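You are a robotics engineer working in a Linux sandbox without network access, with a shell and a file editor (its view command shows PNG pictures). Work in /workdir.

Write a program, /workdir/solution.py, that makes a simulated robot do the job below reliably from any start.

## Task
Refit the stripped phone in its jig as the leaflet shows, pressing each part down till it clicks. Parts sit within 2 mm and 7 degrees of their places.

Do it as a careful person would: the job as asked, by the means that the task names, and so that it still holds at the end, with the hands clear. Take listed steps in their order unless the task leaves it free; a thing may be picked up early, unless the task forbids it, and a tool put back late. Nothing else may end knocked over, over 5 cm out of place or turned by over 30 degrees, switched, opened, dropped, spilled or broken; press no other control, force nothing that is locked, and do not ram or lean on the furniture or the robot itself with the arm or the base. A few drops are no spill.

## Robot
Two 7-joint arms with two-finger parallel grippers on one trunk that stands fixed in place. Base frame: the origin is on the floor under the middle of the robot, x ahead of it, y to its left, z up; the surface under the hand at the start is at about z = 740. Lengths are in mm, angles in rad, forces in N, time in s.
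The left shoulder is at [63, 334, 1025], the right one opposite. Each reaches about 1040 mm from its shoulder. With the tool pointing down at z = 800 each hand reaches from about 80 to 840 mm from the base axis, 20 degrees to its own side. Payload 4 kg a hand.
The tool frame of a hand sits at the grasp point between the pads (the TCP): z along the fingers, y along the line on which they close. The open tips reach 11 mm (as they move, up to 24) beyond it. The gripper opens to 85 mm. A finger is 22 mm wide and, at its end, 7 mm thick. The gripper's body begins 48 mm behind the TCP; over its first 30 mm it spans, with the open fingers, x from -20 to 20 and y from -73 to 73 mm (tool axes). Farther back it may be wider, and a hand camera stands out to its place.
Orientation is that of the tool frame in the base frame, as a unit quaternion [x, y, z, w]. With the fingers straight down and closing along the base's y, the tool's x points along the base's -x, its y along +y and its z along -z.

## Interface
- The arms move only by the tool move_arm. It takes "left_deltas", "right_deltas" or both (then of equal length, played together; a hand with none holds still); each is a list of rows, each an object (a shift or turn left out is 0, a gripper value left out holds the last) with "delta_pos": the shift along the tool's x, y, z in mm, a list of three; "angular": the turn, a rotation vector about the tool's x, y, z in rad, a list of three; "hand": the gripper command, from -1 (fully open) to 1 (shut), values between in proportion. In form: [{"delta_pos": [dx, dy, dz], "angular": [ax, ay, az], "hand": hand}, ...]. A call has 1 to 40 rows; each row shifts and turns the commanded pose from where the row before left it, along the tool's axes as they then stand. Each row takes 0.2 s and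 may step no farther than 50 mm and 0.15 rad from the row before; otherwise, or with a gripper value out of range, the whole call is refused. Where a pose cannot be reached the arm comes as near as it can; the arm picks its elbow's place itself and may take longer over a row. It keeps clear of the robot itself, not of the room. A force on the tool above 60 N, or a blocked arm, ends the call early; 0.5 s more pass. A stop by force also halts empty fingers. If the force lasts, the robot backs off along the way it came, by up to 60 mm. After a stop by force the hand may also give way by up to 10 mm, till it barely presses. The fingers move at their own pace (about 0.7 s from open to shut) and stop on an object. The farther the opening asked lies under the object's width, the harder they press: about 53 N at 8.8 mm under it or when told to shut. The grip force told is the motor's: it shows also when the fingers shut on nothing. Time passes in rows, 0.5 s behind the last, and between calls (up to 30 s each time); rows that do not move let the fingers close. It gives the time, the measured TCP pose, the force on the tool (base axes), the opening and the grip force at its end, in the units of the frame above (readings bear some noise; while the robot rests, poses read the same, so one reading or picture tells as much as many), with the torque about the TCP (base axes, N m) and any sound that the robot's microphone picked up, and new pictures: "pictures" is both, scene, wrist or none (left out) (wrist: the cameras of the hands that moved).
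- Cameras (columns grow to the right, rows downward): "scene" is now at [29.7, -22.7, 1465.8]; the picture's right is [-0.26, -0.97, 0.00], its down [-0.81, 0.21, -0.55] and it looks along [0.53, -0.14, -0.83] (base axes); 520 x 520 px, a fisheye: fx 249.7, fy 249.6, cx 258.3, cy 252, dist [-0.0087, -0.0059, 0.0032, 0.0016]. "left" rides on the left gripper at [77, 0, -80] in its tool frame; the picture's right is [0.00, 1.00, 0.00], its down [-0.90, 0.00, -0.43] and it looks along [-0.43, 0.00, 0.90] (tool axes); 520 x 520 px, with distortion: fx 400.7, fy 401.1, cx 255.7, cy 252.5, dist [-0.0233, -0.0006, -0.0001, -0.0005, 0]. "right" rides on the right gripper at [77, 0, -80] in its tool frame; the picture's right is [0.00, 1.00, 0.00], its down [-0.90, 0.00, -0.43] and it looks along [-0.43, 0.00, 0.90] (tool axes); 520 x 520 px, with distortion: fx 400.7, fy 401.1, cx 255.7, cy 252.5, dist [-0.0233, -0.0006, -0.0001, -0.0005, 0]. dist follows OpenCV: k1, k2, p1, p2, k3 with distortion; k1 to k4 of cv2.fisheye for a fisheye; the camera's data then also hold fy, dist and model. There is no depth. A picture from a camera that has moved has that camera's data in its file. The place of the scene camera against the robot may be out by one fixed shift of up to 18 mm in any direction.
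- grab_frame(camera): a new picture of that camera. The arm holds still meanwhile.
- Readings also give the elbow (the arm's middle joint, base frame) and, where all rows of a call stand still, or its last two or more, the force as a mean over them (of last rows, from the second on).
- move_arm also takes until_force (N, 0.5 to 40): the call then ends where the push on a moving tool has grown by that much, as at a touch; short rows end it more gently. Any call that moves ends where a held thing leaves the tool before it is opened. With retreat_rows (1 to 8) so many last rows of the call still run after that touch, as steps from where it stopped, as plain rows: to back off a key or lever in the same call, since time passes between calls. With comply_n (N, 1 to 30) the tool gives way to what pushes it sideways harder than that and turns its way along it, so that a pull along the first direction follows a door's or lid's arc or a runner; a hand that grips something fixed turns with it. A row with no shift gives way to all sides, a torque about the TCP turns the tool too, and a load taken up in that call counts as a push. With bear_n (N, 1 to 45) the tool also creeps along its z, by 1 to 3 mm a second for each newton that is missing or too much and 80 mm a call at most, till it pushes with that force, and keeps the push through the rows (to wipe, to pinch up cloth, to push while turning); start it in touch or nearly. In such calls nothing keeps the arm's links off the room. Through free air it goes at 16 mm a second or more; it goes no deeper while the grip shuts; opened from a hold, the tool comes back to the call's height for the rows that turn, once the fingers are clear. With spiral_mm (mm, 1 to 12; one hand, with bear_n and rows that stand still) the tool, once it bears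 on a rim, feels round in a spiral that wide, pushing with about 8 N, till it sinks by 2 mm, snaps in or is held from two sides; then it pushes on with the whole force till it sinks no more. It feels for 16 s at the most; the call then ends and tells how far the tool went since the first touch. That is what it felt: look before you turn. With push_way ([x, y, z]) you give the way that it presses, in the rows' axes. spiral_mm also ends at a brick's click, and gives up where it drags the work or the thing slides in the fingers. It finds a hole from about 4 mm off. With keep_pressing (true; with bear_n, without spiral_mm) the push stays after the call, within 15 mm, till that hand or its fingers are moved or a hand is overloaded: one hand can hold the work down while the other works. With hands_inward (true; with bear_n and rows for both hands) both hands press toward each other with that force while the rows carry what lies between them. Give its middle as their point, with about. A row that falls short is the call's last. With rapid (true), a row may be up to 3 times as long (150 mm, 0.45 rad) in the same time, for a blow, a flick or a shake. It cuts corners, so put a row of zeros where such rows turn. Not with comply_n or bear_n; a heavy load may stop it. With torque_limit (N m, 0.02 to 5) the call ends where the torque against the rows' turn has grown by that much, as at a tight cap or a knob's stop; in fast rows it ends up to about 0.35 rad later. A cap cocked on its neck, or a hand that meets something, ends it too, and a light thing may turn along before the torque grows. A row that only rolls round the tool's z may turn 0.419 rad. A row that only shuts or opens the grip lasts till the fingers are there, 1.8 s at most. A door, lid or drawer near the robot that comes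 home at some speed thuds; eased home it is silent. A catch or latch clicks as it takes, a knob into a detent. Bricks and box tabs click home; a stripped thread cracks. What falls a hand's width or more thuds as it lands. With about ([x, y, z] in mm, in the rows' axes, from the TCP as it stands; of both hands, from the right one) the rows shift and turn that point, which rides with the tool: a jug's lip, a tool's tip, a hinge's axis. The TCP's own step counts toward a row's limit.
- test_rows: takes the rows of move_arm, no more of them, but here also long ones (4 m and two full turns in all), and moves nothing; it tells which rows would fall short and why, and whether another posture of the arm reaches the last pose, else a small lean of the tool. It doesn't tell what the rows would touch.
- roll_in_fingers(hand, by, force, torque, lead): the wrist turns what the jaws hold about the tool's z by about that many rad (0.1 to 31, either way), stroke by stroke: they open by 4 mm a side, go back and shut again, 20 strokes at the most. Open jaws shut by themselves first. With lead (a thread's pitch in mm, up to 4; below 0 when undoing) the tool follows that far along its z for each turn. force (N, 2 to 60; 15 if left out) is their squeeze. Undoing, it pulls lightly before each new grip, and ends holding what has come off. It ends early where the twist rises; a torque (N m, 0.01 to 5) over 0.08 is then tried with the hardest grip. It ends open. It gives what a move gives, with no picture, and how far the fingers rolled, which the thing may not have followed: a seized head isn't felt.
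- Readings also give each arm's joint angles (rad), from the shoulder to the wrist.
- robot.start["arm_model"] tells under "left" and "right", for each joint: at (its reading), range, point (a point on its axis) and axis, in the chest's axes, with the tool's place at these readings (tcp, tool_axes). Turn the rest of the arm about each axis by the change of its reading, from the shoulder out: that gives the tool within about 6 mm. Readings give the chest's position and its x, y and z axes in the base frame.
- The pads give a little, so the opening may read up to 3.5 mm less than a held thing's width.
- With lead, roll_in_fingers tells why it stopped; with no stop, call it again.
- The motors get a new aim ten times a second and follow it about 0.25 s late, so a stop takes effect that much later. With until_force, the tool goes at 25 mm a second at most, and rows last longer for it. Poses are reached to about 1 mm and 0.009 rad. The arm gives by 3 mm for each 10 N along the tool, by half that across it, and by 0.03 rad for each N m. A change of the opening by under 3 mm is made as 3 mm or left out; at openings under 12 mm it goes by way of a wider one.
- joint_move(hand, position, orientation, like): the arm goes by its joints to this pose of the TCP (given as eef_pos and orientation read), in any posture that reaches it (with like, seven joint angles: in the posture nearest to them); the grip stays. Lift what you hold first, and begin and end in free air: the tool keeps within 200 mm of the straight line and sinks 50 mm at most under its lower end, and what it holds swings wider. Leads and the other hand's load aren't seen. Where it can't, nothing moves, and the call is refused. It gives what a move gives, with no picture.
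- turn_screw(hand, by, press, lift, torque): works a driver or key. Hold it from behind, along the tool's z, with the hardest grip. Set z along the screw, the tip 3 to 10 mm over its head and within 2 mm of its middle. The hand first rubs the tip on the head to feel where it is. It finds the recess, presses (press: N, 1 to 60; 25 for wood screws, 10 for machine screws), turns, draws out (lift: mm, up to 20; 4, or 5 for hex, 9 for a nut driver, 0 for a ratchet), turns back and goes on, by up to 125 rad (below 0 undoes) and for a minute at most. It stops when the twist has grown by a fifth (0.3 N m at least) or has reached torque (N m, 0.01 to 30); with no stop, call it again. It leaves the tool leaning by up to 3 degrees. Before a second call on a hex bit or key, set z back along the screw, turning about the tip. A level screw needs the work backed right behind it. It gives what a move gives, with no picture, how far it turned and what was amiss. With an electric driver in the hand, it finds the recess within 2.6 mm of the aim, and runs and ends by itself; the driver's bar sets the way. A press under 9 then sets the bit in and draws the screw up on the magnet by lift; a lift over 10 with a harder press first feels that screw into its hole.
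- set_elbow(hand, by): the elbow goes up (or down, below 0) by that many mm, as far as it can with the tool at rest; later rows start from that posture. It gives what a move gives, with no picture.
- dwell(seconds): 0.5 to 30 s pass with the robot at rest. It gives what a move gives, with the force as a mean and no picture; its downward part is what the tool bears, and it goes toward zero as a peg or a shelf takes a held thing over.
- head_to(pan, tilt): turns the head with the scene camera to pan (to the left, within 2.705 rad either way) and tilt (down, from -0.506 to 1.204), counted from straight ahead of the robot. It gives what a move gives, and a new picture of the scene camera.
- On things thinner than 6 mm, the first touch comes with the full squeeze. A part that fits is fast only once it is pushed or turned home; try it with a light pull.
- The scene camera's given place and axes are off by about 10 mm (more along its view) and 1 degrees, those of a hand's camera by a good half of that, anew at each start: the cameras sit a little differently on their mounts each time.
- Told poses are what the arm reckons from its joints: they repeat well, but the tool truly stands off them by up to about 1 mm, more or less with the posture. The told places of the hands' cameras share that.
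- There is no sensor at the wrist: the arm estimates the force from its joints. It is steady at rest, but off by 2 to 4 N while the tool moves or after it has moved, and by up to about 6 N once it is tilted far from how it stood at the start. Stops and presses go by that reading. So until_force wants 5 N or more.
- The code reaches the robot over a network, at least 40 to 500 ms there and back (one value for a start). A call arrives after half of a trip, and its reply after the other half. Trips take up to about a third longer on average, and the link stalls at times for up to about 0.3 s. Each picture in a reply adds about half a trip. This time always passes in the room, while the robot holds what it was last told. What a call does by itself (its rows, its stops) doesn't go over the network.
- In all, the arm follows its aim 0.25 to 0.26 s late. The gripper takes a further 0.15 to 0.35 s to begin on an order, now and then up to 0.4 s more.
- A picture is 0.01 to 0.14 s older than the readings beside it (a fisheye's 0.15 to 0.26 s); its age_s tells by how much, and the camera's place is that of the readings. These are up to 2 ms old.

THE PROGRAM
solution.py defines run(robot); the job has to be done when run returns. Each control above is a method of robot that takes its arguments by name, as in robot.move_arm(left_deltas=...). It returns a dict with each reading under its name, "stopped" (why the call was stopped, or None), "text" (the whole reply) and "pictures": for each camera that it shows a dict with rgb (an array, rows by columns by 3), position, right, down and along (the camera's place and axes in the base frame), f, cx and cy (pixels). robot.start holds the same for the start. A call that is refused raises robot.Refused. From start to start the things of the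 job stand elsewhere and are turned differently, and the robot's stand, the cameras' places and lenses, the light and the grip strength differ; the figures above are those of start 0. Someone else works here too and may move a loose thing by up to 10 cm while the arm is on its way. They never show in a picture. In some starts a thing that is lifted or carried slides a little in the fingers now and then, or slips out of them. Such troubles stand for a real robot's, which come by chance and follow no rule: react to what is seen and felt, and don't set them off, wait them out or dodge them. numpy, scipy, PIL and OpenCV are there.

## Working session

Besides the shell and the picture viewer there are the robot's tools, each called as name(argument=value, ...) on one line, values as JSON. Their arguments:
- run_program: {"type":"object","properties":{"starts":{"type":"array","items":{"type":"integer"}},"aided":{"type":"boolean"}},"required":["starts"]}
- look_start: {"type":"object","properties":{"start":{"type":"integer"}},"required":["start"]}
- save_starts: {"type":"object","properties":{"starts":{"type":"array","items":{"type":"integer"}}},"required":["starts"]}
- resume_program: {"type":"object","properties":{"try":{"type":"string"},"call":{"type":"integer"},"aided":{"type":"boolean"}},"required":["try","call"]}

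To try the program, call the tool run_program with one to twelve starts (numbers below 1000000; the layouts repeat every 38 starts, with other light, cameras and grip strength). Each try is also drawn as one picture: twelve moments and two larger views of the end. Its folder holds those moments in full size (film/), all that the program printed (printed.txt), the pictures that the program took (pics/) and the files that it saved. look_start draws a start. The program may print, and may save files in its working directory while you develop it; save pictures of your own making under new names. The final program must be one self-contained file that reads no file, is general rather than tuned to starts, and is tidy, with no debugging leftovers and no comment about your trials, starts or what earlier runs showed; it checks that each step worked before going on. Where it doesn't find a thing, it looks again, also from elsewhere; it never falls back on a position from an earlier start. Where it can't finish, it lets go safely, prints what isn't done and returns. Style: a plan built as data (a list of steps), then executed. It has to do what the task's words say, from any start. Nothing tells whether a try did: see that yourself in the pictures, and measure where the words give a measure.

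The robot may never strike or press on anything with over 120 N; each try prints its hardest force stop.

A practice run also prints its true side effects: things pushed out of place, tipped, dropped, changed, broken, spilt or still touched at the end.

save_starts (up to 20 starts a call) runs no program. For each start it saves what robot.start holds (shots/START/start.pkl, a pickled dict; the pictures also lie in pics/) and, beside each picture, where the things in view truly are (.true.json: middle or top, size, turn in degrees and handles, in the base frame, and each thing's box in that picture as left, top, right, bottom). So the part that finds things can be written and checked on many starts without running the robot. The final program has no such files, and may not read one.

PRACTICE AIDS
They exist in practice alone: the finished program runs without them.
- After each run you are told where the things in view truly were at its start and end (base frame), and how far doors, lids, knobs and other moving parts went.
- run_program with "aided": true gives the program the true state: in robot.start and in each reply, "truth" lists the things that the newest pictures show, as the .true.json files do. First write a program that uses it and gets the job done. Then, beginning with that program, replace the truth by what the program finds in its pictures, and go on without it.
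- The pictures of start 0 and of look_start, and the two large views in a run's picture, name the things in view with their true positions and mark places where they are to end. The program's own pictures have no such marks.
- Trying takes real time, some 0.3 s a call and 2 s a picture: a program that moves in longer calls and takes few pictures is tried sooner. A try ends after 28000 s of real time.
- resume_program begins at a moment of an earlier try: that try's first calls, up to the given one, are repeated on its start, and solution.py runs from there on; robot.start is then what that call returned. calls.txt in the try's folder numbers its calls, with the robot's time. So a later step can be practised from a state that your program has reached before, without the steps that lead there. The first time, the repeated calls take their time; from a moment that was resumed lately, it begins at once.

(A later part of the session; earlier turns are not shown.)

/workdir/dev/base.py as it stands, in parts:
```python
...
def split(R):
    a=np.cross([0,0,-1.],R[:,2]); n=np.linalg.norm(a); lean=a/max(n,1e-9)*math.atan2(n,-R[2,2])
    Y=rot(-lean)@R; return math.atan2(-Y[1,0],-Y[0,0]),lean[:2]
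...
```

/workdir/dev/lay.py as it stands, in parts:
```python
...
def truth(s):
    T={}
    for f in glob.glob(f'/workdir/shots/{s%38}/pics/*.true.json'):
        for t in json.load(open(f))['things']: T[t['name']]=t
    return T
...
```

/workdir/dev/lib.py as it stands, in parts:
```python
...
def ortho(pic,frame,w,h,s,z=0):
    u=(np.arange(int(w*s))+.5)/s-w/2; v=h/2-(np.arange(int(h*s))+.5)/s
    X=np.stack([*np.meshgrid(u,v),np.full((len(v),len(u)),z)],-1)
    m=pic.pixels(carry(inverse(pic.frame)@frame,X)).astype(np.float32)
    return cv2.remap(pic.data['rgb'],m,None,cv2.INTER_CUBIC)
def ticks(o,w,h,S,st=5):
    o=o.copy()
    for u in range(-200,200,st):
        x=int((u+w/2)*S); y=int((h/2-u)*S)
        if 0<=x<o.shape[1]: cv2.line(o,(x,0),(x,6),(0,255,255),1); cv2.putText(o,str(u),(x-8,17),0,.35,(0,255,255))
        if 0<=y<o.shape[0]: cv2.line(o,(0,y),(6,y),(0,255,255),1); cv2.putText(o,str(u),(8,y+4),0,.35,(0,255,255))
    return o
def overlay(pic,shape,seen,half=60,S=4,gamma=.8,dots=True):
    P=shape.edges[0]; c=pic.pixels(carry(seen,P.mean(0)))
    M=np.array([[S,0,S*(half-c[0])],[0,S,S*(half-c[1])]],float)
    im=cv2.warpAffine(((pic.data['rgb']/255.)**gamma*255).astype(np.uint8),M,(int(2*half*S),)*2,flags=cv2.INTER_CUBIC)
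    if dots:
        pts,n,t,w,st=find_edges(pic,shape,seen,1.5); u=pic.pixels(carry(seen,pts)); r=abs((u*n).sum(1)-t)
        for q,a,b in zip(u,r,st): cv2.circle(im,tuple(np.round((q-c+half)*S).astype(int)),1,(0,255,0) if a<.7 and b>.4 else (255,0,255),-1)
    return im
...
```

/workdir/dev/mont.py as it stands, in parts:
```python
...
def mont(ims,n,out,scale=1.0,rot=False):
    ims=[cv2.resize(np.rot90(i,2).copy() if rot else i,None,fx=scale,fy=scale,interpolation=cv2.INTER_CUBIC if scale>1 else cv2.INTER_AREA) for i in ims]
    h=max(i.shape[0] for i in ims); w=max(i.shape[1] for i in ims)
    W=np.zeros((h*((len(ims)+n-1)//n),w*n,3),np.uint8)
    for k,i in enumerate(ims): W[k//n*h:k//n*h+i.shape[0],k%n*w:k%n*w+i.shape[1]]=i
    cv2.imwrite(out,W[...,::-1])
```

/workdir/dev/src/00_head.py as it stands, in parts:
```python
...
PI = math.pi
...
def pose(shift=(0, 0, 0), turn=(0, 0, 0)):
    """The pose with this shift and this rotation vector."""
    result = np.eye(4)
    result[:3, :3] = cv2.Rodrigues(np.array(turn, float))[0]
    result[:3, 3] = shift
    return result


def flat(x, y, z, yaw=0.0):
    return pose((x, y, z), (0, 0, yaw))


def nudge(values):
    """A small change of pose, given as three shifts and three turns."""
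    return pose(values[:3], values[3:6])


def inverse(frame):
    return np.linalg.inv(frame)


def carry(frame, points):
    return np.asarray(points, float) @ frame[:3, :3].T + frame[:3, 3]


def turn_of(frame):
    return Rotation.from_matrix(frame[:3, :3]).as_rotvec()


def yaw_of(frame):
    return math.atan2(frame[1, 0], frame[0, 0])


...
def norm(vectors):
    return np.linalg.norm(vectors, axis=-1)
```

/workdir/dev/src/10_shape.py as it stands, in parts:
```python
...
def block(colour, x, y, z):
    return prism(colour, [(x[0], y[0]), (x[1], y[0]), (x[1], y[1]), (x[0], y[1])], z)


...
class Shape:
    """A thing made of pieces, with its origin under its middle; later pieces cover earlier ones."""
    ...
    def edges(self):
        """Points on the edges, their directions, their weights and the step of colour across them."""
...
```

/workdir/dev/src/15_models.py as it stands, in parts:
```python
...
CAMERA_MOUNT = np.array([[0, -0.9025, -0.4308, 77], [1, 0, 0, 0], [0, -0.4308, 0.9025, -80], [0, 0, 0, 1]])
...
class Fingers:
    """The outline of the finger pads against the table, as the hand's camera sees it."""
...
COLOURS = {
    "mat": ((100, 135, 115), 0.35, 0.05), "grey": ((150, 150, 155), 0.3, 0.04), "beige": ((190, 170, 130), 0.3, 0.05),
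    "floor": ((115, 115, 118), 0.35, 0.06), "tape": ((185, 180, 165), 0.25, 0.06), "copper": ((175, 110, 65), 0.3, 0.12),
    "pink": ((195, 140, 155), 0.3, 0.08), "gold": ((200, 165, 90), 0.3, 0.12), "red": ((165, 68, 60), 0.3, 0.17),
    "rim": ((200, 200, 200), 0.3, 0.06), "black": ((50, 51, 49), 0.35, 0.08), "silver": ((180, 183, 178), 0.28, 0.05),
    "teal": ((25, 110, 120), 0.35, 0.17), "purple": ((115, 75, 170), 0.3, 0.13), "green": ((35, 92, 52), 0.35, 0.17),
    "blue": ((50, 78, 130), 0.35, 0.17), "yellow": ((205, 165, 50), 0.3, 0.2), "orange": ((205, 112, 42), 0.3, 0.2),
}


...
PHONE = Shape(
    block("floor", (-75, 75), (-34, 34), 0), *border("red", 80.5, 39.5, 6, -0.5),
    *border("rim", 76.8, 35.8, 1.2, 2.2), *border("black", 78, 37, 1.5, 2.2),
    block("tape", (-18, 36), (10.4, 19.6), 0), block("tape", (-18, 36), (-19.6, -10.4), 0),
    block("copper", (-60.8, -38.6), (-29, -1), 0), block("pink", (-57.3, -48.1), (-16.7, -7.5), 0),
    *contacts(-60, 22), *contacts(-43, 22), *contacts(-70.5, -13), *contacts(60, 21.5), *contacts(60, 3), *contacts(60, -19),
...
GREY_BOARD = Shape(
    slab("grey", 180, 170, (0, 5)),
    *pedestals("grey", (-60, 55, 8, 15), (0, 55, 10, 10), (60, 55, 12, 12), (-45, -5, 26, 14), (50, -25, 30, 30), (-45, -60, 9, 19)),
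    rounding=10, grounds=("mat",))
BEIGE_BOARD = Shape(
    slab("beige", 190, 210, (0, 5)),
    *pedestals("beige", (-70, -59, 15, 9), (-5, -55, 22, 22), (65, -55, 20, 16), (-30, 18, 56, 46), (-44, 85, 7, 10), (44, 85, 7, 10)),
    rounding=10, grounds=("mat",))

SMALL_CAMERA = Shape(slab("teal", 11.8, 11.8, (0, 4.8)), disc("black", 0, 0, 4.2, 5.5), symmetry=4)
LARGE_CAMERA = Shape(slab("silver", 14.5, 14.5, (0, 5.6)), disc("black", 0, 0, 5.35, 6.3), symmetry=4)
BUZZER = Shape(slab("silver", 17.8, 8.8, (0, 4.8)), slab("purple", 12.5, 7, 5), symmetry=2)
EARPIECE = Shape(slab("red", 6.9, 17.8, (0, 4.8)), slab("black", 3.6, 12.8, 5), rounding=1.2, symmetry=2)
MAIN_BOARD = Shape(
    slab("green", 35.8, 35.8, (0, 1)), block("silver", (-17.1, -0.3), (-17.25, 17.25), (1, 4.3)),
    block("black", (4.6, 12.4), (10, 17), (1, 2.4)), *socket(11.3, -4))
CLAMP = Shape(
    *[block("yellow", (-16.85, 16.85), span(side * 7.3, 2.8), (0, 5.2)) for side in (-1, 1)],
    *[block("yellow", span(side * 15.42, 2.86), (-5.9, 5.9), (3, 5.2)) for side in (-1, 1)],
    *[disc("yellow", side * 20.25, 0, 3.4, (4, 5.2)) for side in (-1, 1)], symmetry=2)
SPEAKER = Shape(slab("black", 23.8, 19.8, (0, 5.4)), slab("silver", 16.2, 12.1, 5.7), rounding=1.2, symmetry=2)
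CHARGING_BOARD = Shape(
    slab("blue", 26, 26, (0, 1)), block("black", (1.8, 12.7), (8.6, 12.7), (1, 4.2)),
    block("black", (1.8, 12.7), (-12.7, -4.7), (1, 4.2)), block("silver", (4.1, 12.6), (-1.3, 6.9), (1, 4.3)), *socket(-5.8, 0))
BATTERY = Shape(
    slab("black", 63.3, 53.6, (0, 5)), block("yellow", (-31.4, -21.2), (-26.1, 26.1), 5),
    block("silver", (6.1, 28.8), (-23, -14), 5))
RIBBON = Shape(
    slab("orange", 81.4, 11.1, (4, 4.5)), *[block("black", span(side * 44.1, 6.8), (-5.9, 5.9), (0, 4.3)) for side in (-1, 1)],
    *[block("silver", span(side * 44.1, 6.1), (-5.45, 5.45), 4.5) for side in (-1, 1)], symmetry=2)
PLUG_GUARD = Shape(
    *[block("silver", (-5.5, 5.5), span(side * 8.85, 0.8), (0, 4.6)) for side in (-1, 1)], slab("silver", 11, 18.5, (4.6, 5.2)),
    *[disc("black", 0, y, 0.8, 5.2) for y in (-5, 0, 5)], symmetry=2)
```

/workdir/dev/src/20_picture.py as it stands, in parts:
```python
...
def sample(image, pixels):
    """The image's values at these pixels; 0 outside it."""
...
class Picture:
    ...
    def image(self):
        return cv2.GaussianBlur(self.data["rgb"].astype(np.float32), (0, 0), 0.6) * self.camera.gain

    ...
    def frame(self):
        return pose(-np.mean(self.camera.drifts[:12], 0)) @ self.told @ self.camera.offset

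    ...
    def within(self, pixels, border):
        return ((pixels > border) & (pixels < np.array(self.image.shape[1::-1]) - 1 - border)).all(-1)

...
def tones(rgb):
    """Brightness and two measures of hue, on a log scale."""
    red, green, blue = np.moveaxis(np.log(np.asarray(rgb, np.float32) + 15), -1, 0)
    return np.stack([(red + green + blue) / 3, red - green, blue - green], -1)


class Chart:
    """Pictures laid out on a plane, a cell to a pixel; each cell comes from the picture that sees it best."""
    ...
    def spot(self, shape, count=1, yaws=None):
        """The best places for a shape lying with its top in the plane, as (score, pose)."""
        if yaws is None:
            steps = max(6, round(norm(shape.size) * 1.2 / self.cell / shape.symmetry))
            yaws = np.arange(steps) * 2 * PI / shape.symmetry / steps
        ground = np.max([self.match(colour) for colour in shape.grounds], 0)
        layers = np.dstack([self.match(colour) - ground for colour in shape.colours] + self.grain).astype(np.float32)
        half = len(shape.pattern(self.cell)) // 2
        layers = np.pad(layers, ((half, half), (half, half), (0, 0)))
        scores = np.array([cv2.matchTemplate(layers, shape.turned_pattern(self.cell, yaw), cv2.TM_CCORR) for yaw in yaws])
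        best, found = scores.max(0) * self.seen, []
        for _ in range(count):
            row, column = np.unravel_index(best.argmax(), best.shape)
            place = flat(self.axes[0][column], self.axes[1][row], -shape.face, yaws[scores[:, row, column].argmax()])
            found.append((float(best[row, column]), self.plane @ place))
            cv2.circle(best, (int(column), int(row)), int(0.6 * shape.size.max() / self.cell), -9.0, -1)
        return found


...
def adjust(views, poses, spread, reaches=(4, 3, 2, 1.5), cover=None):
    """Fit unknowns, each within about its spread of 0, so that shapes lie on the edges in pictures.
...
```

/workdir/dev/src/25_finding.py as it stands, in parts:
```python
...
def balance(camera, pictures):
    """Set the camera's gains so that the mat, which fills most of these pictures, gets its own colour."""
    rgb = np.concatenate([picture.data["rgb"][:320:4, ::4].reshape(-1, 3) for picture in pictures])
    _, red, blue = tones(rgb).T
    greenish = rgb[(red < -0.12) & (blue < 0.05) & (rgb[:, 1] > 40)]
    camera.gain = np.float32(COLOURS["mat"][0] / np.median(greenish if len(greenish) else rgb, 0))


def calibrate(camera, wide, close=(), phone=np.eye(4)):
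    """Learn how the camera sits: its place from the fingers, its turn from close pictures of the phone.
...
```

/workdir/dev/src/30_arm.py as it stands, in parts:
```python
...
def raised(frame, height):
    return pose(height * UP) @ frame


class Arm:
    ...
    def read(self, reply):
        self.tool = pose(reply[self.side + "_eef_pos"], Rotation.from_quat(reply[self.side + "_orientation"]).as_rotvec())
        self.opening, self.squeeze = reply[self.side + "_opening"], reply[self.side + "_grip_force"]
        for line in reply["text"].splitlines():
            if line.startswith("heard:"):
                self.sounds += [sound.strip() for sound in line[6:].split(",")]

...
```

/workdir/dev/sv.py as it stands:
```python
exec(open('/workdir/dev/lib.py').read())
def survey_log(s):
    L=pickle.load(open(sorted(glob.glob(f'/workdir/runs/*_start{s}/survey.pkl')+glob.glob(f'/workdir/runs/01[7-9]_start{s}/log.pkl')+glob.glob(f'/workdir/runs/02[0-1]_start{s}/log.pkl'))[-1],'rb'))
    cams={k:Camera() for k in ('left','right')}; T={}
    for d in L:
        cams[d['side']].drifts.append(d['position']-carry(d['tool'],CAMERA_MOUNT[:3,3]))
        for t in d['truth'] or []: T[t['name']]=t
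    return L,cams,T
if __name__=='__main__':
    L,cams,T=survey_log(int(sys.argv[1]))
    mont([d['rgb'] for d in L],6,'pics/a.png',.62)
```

```bash
cd /workdir; cat > dev/tmp.py <<'E'
exec(open('/workdir/dev/sv.py').read().split("if __name__")[0])
ims=[];out=[]
for s in range(38):
    L,cams,T=survey_log(s)
    for k,cam in cams.items():
        W=[Picture(d,cam,d['opening']) for d in L if d['side']==k and d['tag']=='survey']
        balance(cam,W); _,m=calibrate(cam,W); out.append(f'{s}{k[0]}:{m:.2f}')
        if m<.65 and len(ims)<8:
            P=Picture(dict(W[0].data,rgb=np.max([w.data['rgb'] for w in W],0)),cam,W[0].opening); ims.append(overlay(P,Fingers(P.opening),cam.fingers,230,1,.7)[130:400])
print(*out); mont(ims,4,'pics/a.png')
E
python3 dev/tmp.py
```

```text
0l:0.38 0r:0.87 1l:0.76 1r:0.08 2l:0.79 2r:0.71 3l:0.79 3r:0.40 4l:0.42 4r:0.28 5l:0.32 5r:0.80 6l:0.83 6r:0.85 7l:0.72 7r:0.81 8l:0.74 8r:0.82 9l:0.77 9r:0.75 10l:0.76 10r:0.40 11l:0.74 11r:0.80 12l:0.77 12r:0.84 13l:0.39 13r:0.78 14l:0.83 14r:0.39 15l:0.87 15r:0.44 16l:0.75 16r:0.81 17l:0.21 17r:0.84 18l:0.81 18r:0.81 19l:0.82 19r:0.83 20l:0.80 20r:0.80 21l:0.83 21r:0.14 22l:0.78 22r:0.86 23l:0.84 23r:0.86 24l:0.74 24r:0.85 25l:0.37 25r:0.79 26l:0.71 26r:0.69 27l:0.75 27r:0.86 28l:0.77 28r:0.39 29l:0.79 29r:0.80 30l:0.38 30r:0.87 31l:0.40 31r:0.82 32l:0.39 32r:0.82 33l:0.84 33r:0.86 34l:0.78 34r:0.88 35l:0.41 35r:0.32 36l:0.73 36r:0.30 37l:0.75 37r:0.82
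```

View /workdir/pics/a.png

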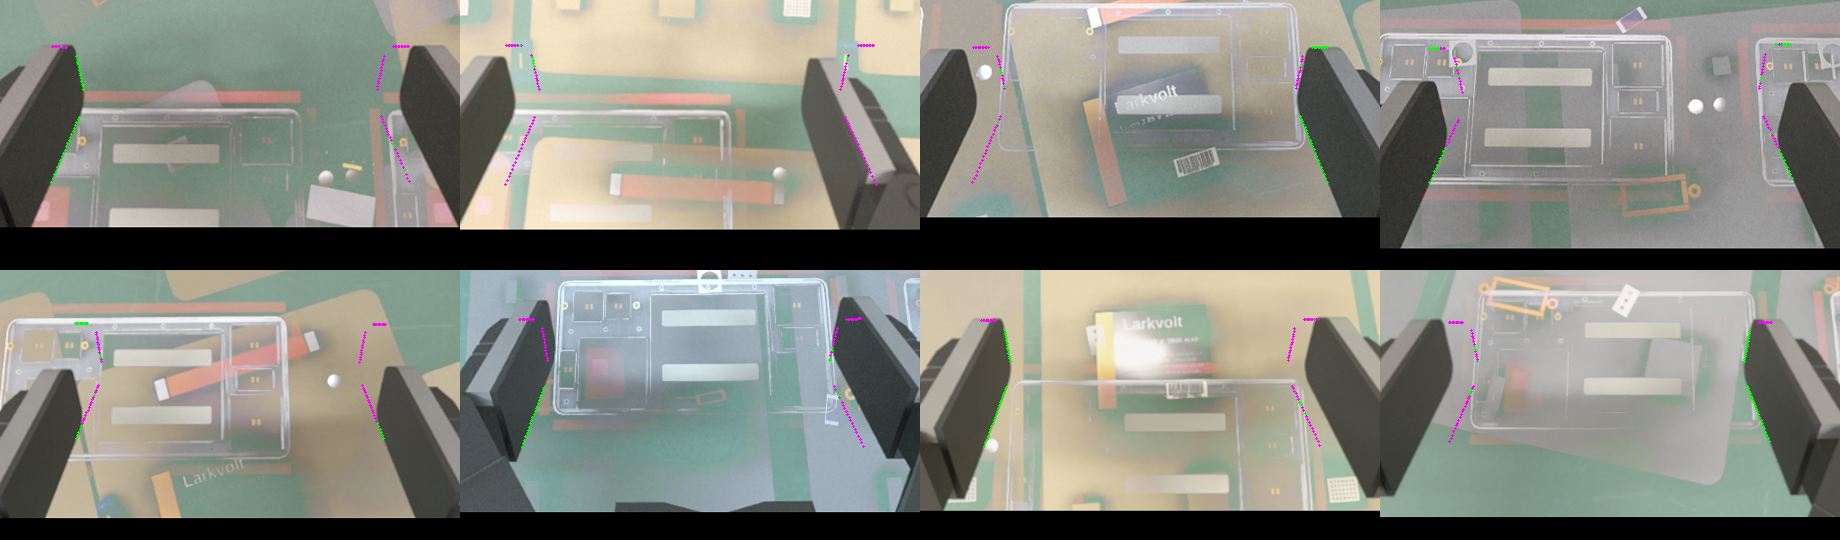

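```bash
cd /workdir; cat > dev/src/25_finding.py <<'E'
# ---------------------------------------------------------------- finding things

def balance(camera, pictures):
    """Set the camera's gains so that the mat, which fills most of these pictures, gets its own colour."""
    rgb = np.concatenate([picture.data["rgb"][:320:4, ::4].reshape(-1, 3) for picture in pictures])
    _, red, blue = tones(rgb).T
    greenish = rgb[(red < -0.12) & (blue < 0.05) & (rgb[:, 1] > 40)]
    camera.gain = np.float32(COLOURS["mat"][0] / np.median(greenish if len(greenish) else rgb, 0))


def find_fingers(camera, pictures):
    """Place the camera roughly by the fingers, which alone stay dark in all these pictures.

    Gives the picture of the brightest values and the fingers' outline."""
    hand = Picture({**pictures[0].data, "rgb": np.max([p.data["rgb"] for p in pictures], 0)}, camera, pictures[0].opening)
    outline, nominal = Fingers(hand.opening), inverse(CAMERA_MOUNT)
    points = carry(nominal, outline.edges[0][::2])
    way = hand.pixels(carry(nominal, (outline.edges[0] + outline.edges[1])[::2])) - hand.pixels(points)
    outward = 3 * np.c_[way[:, 1], -way[:, 0]] / norm(way)[:, None]
    shifts = np.mgrid[-15:15.1, -15:15.1, -24:24.1:2].reshape(3, -1).T
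    pixels, light = hand.pixels(points + shifts[:, None]), np.minimum(hand.image.mean(2), 110)
    contrast = np.sqrt(np.maximum(sample(light, pixels + outward) - sample(light, pixels - outward), 0))
    camera.offset = pose(-shifts[(contrast * hand.within(pixels, 4)).sum(1).argmax()])
    return hand, outline


def calibrate(hand, pictures, phone):
    """Learn how a camera sits: its place from the fingers, its turn from close pictures of the phone.

    Gives the phone's pose and the smallest share of edges that is met."""
    camera = pictures[0].camera
    fingers = camera.fingers
    phone = Chart(pictures, phone, (220, 140), 1.0).spot(PHONE, yaws=np.arange(-10, 11) * 0.01)[0][1]

    def poses(values):
        camera.offset = inverse(fingers @ nudge(values) @ CAMERA_MOUNT)
        return [camera.fingers] + [inverse(picture.frame) @ phone @ nudge(values[6:]) for picture in pictures]

    values, shares = adjust([hand] + [(picture, PHONE) for picture in pictures], poses,
                            [2, 2, 2, .01, .01, .01, 2, 2, 2, .002, .002, .02], (8, 6, 4, 3, 2, 1.5, 1.5))
    poses(values)
    return phone @ nudge(values[6:]), shares.min()
E
cat > dev/t_cal.py <<'E'
exec(open('/workdir/dev/sv.py').read().split("if __name__")[0])
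import time
def calibrated(s,verbose=False):
    L,cams,T=survey_log(s); W={};C={};H={}
    for k,cam in cams.items():
        W[k]=[Picture(d,cam,d['opening']) for d in L if d['side']==k and d['tag']=='survey']; C[k]=[Picture(d,cam,d['opening']) for d in L if d['side']==k and d['tag']=='phone']
        balance(cam,W[k]); H[k]=find_fingers(cam,W[k])
    allw=W['left']+W['right']
    f=Chart(allw,flat(630,0,760),(500,700),3.0).spot(PHONE,2); ph=f[0][1]; out=[]
    for k,cam in cams.items():
        p,m=calibrate(H[k],C[k],ph); out.append(p); e=p[:3,3]-[*T['stripped phone']['centre'][:2],760]
        if verbose or m<.68 or norm(e)>1.6: print(s,k[0],'spot',np.array([f[0][0],f[1][0]]),'off',cam.offset[:3,3],(turn_of(cam.offset)*1e3).round(0),'err',e,(turn_of(p@flat(0,0,0,PI/2))*1e3).round(0),round(m,2))
    return W,C,cams,out,T
if __name__=='__main__':
    D={};E=[]
    for s in range(38):
        t=time.time(); W,C,cams,ph,T=calibrated(s); D[s]=({k:(c.offset,c.gain) for k,c in cams.items()},ph)
        E+=[np.r_[p[:3,3]-[*T['stripped phone']['centre'][:2],760],turn_of(p@flat(0,0,0,PI/2))*1e3] for p in ph]
    E=np.array(E); print(np.median(E,0),E.std(0),abs(E).max(0),time.time()-t); pickle.dump(D,open('dev/cals.pkl','wb'))
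    O=np.array([np.r_[o[:3,3],turn_of(o)*1e3] for d,_ in D.values() for o,g in d.values()]); print(O.mean(0),O.std(0),abs(O).max(0))
E
python3 dev/t_cal.py
```

```text
13 l spot [1.27 0.87] off [4.51 1.66 2.62] [-14.   8.  -7.] err [-0.21  0.22 -1.04] [1. 1. 2.] 0.63
13 r spot [1.27 0.87] off [2.76 5.57 1.55] [-6.  2. -6.] err [-0.05  0.4  -0.03] [1. 1. 2.] 0.65
21 l spot [0.8 0.8] off [-0.45  1.72  2.5 ] [ 7.  2. -2.] err [-27.82 172.02   0.28] [   -0.     0. -1290.] 0.0
21 r spot [0.8 0.8] off [-7.69  1.33  4.37] [ 0. -5. 11.] err [-12.9  177.67  -0.31] [    0.     0. -1292.] 0.0
25 r spot [1.17 0.91] off [ 1.74 -1.04 -0.02] [-1. -1. -1.] err [0.79 0.92 1.35] [ 1.  0. -1.] 0.76
26 r spot [1.14 0.88] off [2.33 0.04 1.49] [14. 12. -2.] err [0.21 1.56 0.39] [1. 1. 3.] 0.72
27 r spot [1.29 0.93] off [ 3.7   0.84 -4.02] [-1.  5. -3.] err [1.01 0.67 1.34] [-1. -0.  3.] 0.8
28 l spot [1.27 0.93] off [-4.02 -3.12 -1.69] [ 8.  5. -6.] err [ 0.08 -1.12  1.36] [-0.  1. -2.] 0.72
31 r spot [1.27 0.81] off [ 2.8   1.96 -5.47] [ 2. 11. -4.] err [ 1.15 -0.43  1.72] [-0. -1. -1.] 0.82
37 l spot [1.18 0.86] off [1.7  3.27 2.62] [ 2. 11. -4.] err [-0.26  1.62 -0.65] [1. 1. 3.] 0.73
[0.08 0.26 0.37 0.02 0.35 0.15] [  3.51  27.95   0.5    0.95   0.54 206.73] [  27.82  177.67    1.72    3.22    1.42 1292.01] 3.1191773414611816
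[-0.18 -0.43  1.3  -1.44  1.8  -0.79] [3.3  3.45 6.34 7.34 7.24 5.74] [ 9.3  10.2  17.37 18.   19.37 16.62]
```

```bash
cd /workdir; cat >> dev/sv.py <<'E'
E
cat > dev/sl.py <<'E'
exec(open('/workdir/dev/sv.py').read().split("if __name__")[0])
import time
CALS=pickle.load(open('/workdir/dev/cals.pkl','rb'))
SH={'large camera':LARGE_CAMERA,'small camera':SMALL_CAMERA,'earpiece':EARPIECE,'camera clamp':CLAMP,'main board':MAIN_BOARD,'plug guard':PLUG_GUARD,'buzzer motor':BUZZER,'charging board':CHARGING_BOARD,'speaker box':SPEAKER,'flat battery pack':BATTERY,'ribbon link':RIBBON,'grey module board':GREY_BOARD,'beige module board':BEIGE_BOARD}
def scene(s):
    L,cams,T=survey_log(s)
    for k,c in cams.items(): c.offset,c.gain=CALS[s][0][k]
    P=[Picture(d,cams[d['side']],d['opening']) for d in L]
    return [p for p in P if p.data['tag']=='survey'],[p for p in P if p.data['tag']=='phone'],T,CALS[s][1][0]
def tpose(t): return flat(*t['centre'][:2],t['foot_top_z'][0],math.radians(t['yaw']))
def show(ch): return np.clip(ch.rgb,0,255).astype(np.uint8).transpose(1,0,2)[::-1,::-1].copy()
E
cat > dev/tmp.py <<'E'
exec(open('/workdir/dev/sl.py').read())
ims=[]
for s in (21,20,14,1):
    W,C,T,ph=scene(s); ims.append(show(Chart(W,flat(680,0,742),(720,1160),1.25)))
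mont(ims,2,'pics/a.png')
E
python3 dev/tmp.py
```

```text
(no output)
```

View /workdir/pics/a.png

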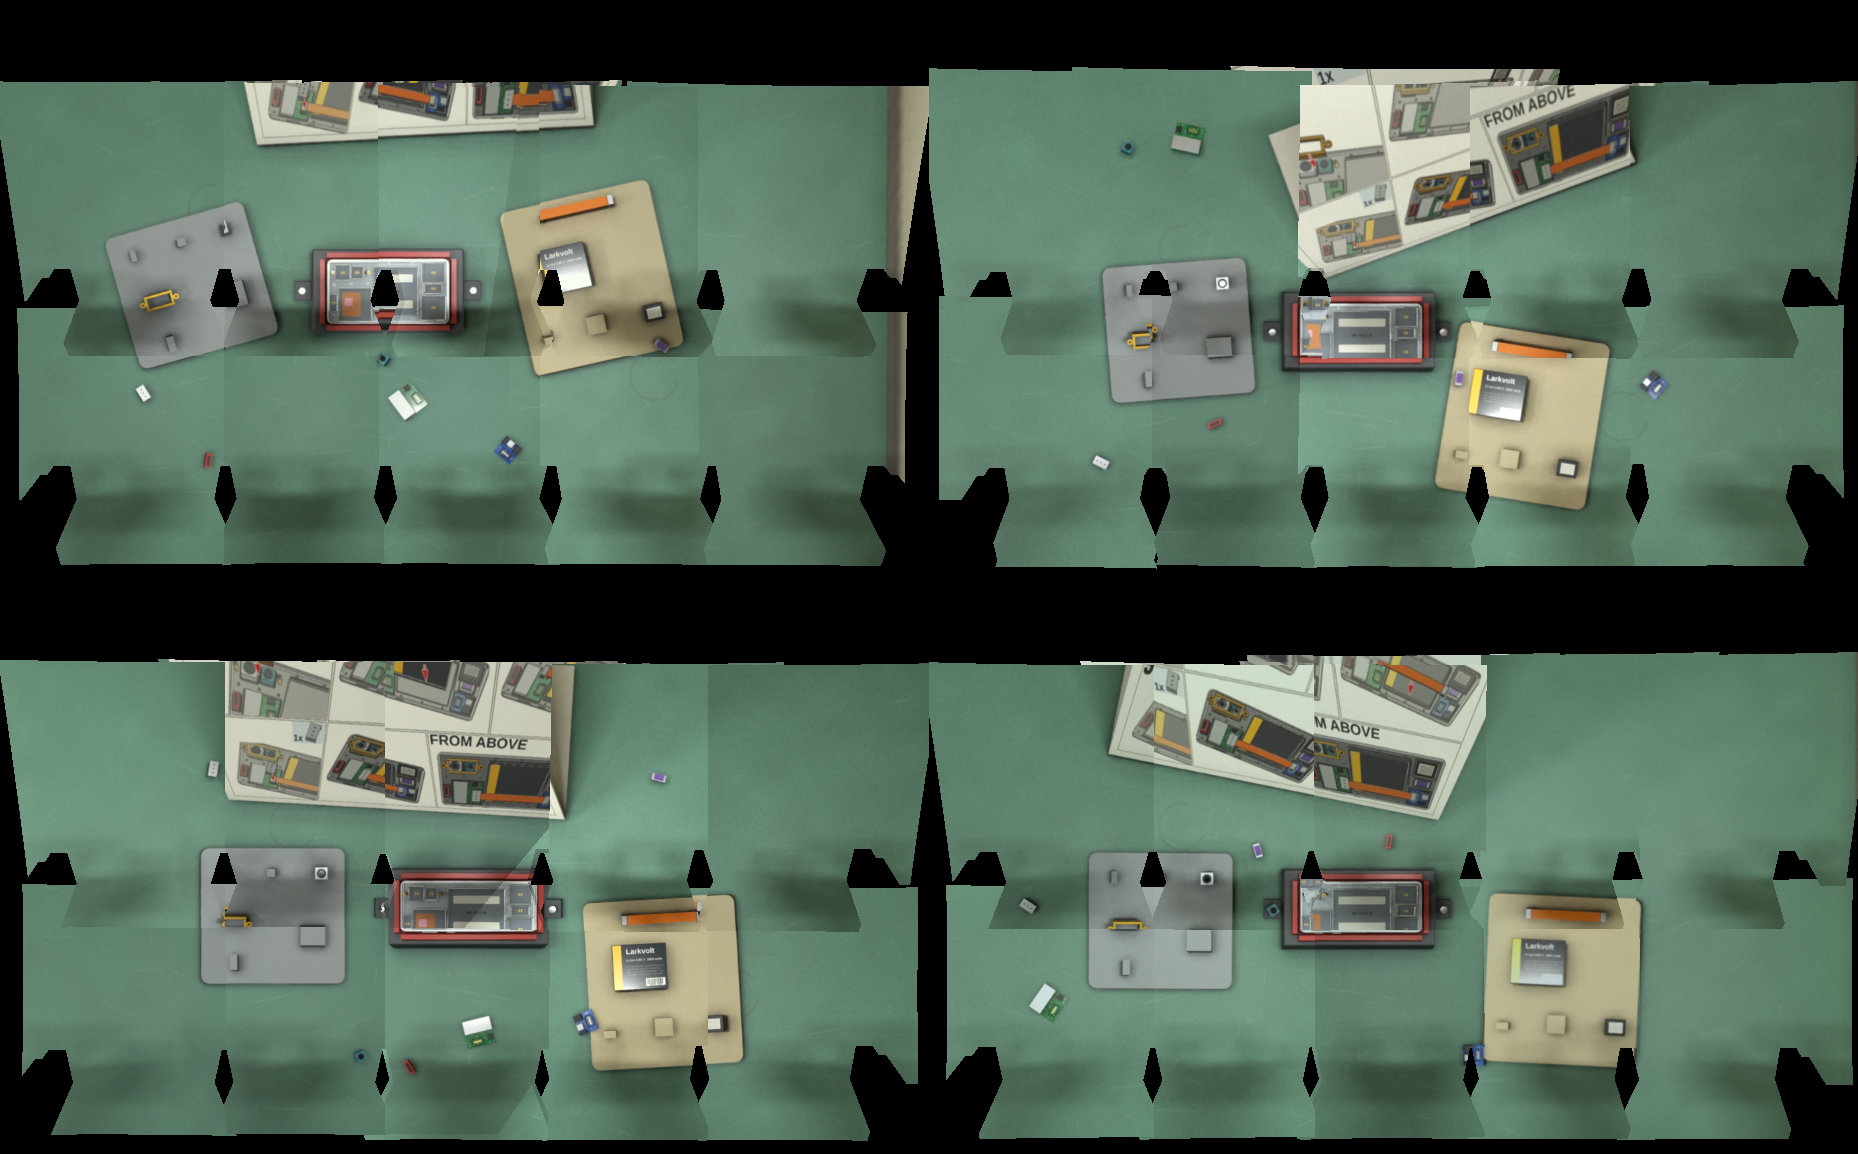

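```bash
cd /workdir
python3 - <<'E'
p='/workdir/dev/src/20_picture.py'; s=open(p).read()
s=s.replace("best, found = scores.max(0) * self.seen, []","best, found = scores.max(0), []")
open(p,'w').write(s)
p='/workdir/dev/src/15_models.py'; s=open(p).read()
s=s.replace('''"orange": ((205, 112, 42), 0.3, 0.2),
''','''"orange": ((205, 112, 42), 0.3, 0.2),
    "paper": ((195, 198, 178), 0.25, 0.04),
''')
s=s.replace('''SMALL_CAMERA =''','''LEAFLET_FOOT = Shape(block("paper", (-210, 210), (0, 12), (0, 1)), grounds=("mat",))
LEAFLET = Shape(block("paper", (-215, 215), (-4, 200), (0, 270)))
LEAFLET_SLANT = np.array([[1, 0, 0, 0], [0, 1, 0.51, 0], [0, 0, 1, 0], [0, 0, 0, 1]])

SMALL_CAMERA =''',1)
open(p,'w').write(s)
E
python3 dev/t_cal.py | tail -3
cat > dev/tmp.py <<'E'
exec(open('/workdir/dev/sl.py').read())
for s in range(38):
    W,C,T,ph=scene(s); t0=time.time(); ch=Chart(W,flat(680,0,742),(720,1200),3.0); o=[]
    f=ch.spot(LEAFLET_FOOT,2,-PI/2+np.arange(-30,31)*0.02); e=inverse(tpose(T['refit leaflet'])@pose((0,-96.5,0)))@f[0][1]; o.append(f'leaf {f[0][0]:.2f}/{f[1][0]:.2f} {e[:2,3].round()} {math.degrees(yaw_of(e)):.0f}')
    for n in ('grey module board','beige module board'):
        f=ch.spot(SH[n],2); e=inverse(tpose(T[n]))@f[0][1]; o.append(f'{n[:4]} {f[0][0]:.2f}/{f[1][0]:.2f} {e[:2,3].round()} {math.degrees(yaw_of(e)):.0f}')
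    print(s,*o,round(time.time()-t0,1))
E
python3 dev/tmp.py
```

```text
37 l spot [1.18 0.86] off [1.7  3.27 2.62] [ 2. 11. -4.] err [-0.26  1.62 -0.65] [1. 1. 3.] 0.73
[0.08 0.24 0.37 0.05 0.36 0.27] [0.37 0.48 0.5  0.96 0.54 1.75] [1.15 1.62 1.72 3.22 1.42 4.08] 3.6615653038024902
[-0.2  -0.46  1.32 -1.74  1.88 -0.85] [3.31 3.44 6.35 7.38 7.28 5.65] [ 9.3  10.2  17.37 18.   19.37 16.62]
0 leaf 1.54/0.45 [3. 2.] -1 grey 1.68/0.79 [1. 0.] -0 beig 1.64/0.73 [-1. -1.] -2 3.6
1 leaf 1.49/0.54 [0. 2.] -0 grey 1.60/0.78 [0. 0.] -1 beig 1.60/0.71 [ 3. -1.] 1 3.3
2 leaf 1.63/0.56 [1. 2.] -0 grey 1.74/0.77 [1. 0.] 1 beig 1.89/0.81 [ 1. -0.] -1 3.3
3 leaf 1.61/0.69 [-3.  2.] 0 grey 1.76/0.79 [-1. -1.] -1 beig 1.81/0.77 [2. 2.] 1 3.3
4 leaf 1.60/0.53 [-0.  3.] -0 grey 1.77/0.74 [0. 1.] 0 beig 1.74/0.77 [-1.  1.] -0 3.3
5 leaf 1.65/0.48 [2. 0.] 0 grey 1.75/0.68 [ 0. -0.] 1 beig 1.69/0.76 [-0. -2.] -1 3.3
6 leaf 1.53/0.53 [2. 0.] 1 grey 1.74/0.75 [-0.  1.] -2 beig 1.78/0.70 [-1. -0.] -1 3.4
7 leaf 1.61/0.47 [-0.  1.] -0 grey 1.67/0.76 [0. 1.] -1 beig 1.74/0.78 [ 0. -0.] -0 3.4
8 leaf 1.55/0.64 [-4.  1.] -1 grey 1.72/0.80 [2. 1.] 1 beig 1.72/0.80 [ 1. -1.] -0 3.2
9 leaf 1.60/0.43 [1. 1.] 1 grey 1.77/0.77 [-1.  1.] 1 beig 1.66/0.78 [-1.  0.] 0 3.1
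10 leaf 1.44/0.57 [2. 1.] 1 grey 1.51/0.82 [-1. -2.] 0 beig 1.68/0.71 [ 1. -0.] 1 3.1
11 leaf 1.61/0.57 [-1.  1.] -1 grey 1.75/0.80 [-1. -1.] 0 beig 1.83/0.73 [ 2. -1.] -0 2.9
12 leaf 1.57/0.57 [-3.  2.] 0 grey 1.80/0.81 [ 0. -1.] 1 beig 1.65/0.72 [-0. -2.] 1 2.9
13 leaf 1.55/0.52 [-1.  2.] -0 grey 1.55/0.78 [-1.  1.] 0 beig 1.77/0.66 [0. 0.] 0 3.0
14 leaf 1.53/0.60 [-4.  3.] -0 grey 1.78/0.81 [0. 1.] -1 beig 1.71/0.79 [-0. -1.] 1 3.0
15 leaf 1.53/0.40 [-3.  6.] 0 grey 1.57/0.81 [1. 1.] 1 beig 1.83/0.74 [0. 0.] 1 2.8
16 leaf 1.59/0.50 [-2.  3.] -0 grey 1.71/0.80 [2. 1.] -1 beig 1.71/0.81 [ 0. -1.] 0 2.8
17 leaf 1.70/0.45 [2. 2.] 0 grey 1.71/0.72 [ 1. -2.] 2 beig 1.69/0.67 [-0. -1.] 1 2.8
18 leaf 1.57/0.62 [1. 2.] -0 grey 1.69/0.75 [-0. -1.] 2 beig 1.75/0.69 [1. 0.] 2 2.8
19 leaf 1.58/0.51 [3. 2.] 1 grey 1.70/0.82 [-2.  3.] -0 beig 1.79/0.75 [1. 0.] 1 2.8
20 leaf 1.63/0.61 [-1.  2.] 1 grey 1.78/0.81 [-1.  2.] -1 beig 1.78/0.77 [1. 0.] 0 2.9
21 leaf 1.62/0.52 [-1.  2.] 0 grey 1.64/0.78 [ 0. -2.] 1 beig 1.74/0.72 [0. 2.] 1 2.9
22 leaf 1.61/0.54 [-1.  1.] -0 grey 1.74/0.77 [ 1. -1.] 1 beig 1.68/0.77 [0. 0.] 1 3.1
23 leaf 1.63/0.58 [-2.  2.] -0 grey 1.69/0.81 [-1.  2.] 2 beig 1.68/0.78 [-1.  1.] -0 3.5
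24 leaf 1.56/0.52 [-2.  2.] -0 grey 1.84/0.73 [-1. -1.] 1 beig 1.78/0.79 [ 1. -2.] 1 3.7
25 leaf 1.55/0.61 [4. 4.] -0 grey 1.56/0.80 [2. 0.] -1 beig 1.71/0.78 [-0.  2.] 1 3.9
26 leaf 1.62/0.44 [2. 3.] -0 grey 1.74/0.83 [-0.  0.] -1 beig 1.71/0.74 [ 0. -1.] 1 3.9
27 leaf 1.54/0.48 [2. 1.] -0 grey 1.63/0.80 [ 0. -2.] -1 beig 1.72/0.68 [ 2. -1.] -1 3.8
28 leaf 1.59/0.51 [-0.  3.] -0 grey 1.68/0.76 [2. 0.] 0 beig 1.77/0.81 [1. 1.] 0 3.9
29 leaf 1.58/0.59 [1. 1.] 0 grey 1.71/0.79 [-1.  0.] -1 beig 1.69/0.76 [ 2. -1.] -1 3.9
30 leaf 1.56/0.44 [2. 4.] -1 grey 1.74/0.76 [1. 0.] -1 beig 1.64/0.80 [-1. -1.] 2 3.8
31 leaf 1.59/0.43 [-0.  4.] -0 grey 1.62/0.78 [ 1. -0.] 2 beig 1.75/0.77 [0. 1.] -1 3.8
32 leaf 1.70/0.59 [2. 2.] 0 grey 1.79/0.78 [1. 0.] 2 beig 1.86/0.76 [1. 1.] -0 3.9
33 leaf 1.54/0.74 [-2.  4.] -1 grey 1.63/0.76 [0. 1.] -1 beig 1.73/0.78 [0. 0.] -0 3.9
34 leaf 1.59/0.56 [-0.  2.] -0 grey 1.74/0.81 [-0. -1.] -2 beig 1.82/0.75 [-1.  0.] -0 3.8
35 leaf 1.55/0.70 [7. 4.] 0 grey 1.70/0.77 [1. 1.] -0 beig 1.72/0.73 [1. 1.] -0 3.8
36 leaf 1.56/0.38 [-2.  3.] -1 grey 1.78/0.79 [ 2. -0.] -2 beig 1.79/0.79 [ 1. -0.] -1 3.8
37 leaf 1.61/0.54 [-2.  0.] 0 grey 1.73/0.78 [-1. -0.] 1 beig 1.67/0.74 [0. 1.] -0 3.9
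```

```bash
cd /workdir; cat > dev/tmp.py <<'E'
exec(open('/workdir/dev/sl.py').read())
W,C,T,ph=scene(25); ims=[]
for p in C[:2]: ims.append(ticks(((ortho(p,ph,270,130,3.4,-4)/255.)**.7*255).astype(np.uint8),270,130,3.4,10))
W,C,T,ph=scene(12)
for n in ('grey module board','beige module board'):
    S=SH[n]; f=tpose(T[n]); P=sorted(W,key=lambda p:norm((p.frame[:2,3]+[30,0]-f[:2,3])))[:4]
    v,m=adjust([(p,S) for p in P],lambda v:[inverse(p.frame)@f@nudge(v) for p in P],[2,2,1,.001,.001,.03],(6,4,3,2,1.5)); f=f@nudge(v); print(v,m)
    ims.append(overlay(P[0],S,inverse(P[0].frame)@f,200,2.2))
mont(ims[:2],2,'pics/b.png'); mont(ims[2:],2,'pics/c.png')
a,b=cv2.imread('pics/b.png'),cv2.imread('pics/c.png'); cv2.imwrite('pics/a.png',np.vstack([a[:,:b.shape[1]+60],np.pad(b,((0,0),(0,60),(0,0)))]))
E
python3 dev/tmp.py
```

```text
[ 0.41 -0.53 -1.22 -0.    0.   -0.  ] [0.54 0.73 0.51 0.72]
[-0.41 -0.4  -1.16  0.    0.   -0.  ] [0.77 0.48 0.64 0.15]
```

View /workdir/pics/a.png

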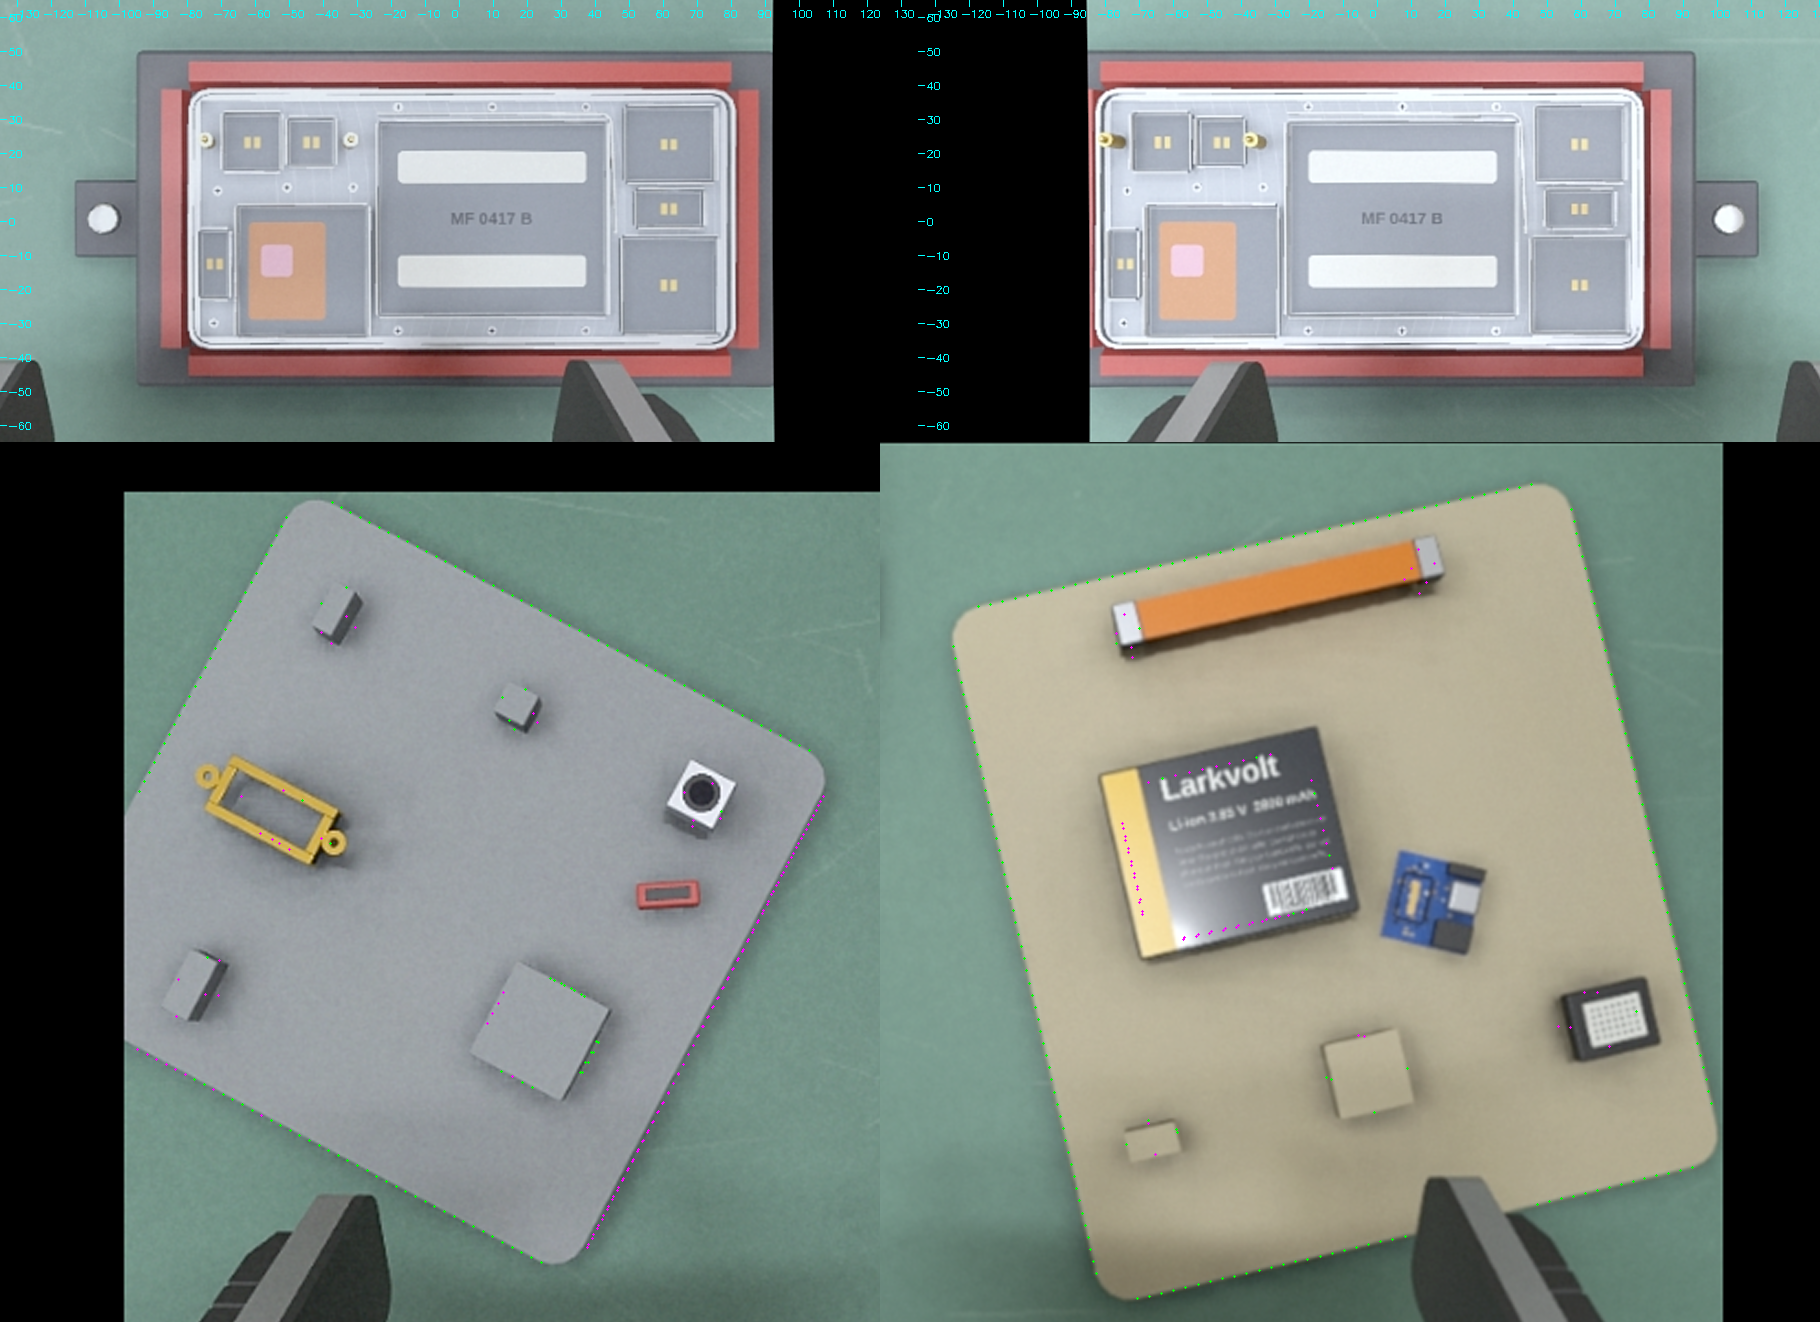

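```bash
cd /workdir; cat > dev/tmp.py <<'E'
exec(open('/workdir/dev/sl.py').read())
acc={}
for s in range(0,38):
    W,C,T,ph=scene(s)
    for n in ('grey module board','beige module board'):
        S=SH[n]; f=tpose(T[n]); P=[p for p in W if p.frame[0,2]<.1 and norm((p.frame[:2,3]-f[:2,3]))<150]
        for p in P:
            v,m=adjust([(p,S)],lambda v:[inverse(p.frame)@f@nudge(v)],[2,2,1,.001,.001,.03],(6,4,3,2,1.5)); g=f@nudge(v)
            if m[0]<.55: continue
            ch=Chart([p],raised(g,12),(200,220),.25); a=acc.setdefault(n,[0,0,0]); gr=np.log(ch.rgb+20); e=np.sqrt((cv2.Sobel(gr,-1,1,0)**2+cv2.Sobel(gr,-1,0,1)**2).sum(2)); ok=cv2.erode(ch.seen.astype(np.uint8),np.ones((5,5)))
            a[0]=a[0]+np.minimum(e,.25)*ok; a[1]=a[1]+ok.astype(float); a[2]+=1
ims=[]
for n,(e,c,k) in acc.items():
    im=np.clip(e/np.maximum(c,1)*1200,0,255).astype(np.uint8); im=np.dstack([im]*3)[::-1].copy()
    for pc in SH[n].pieces[1:]: cv2.polylines(im,[np.round((pc.outline*[4,-4]+[400,440])).astype(np.int32)],True,(255,0,0),1)
    ims.append(ticks(im,200,220,4,10)); print(k)
mont(ims,2,'pics/a.png')
E
python3 dev/tmp.py
```

```text
31
36
```

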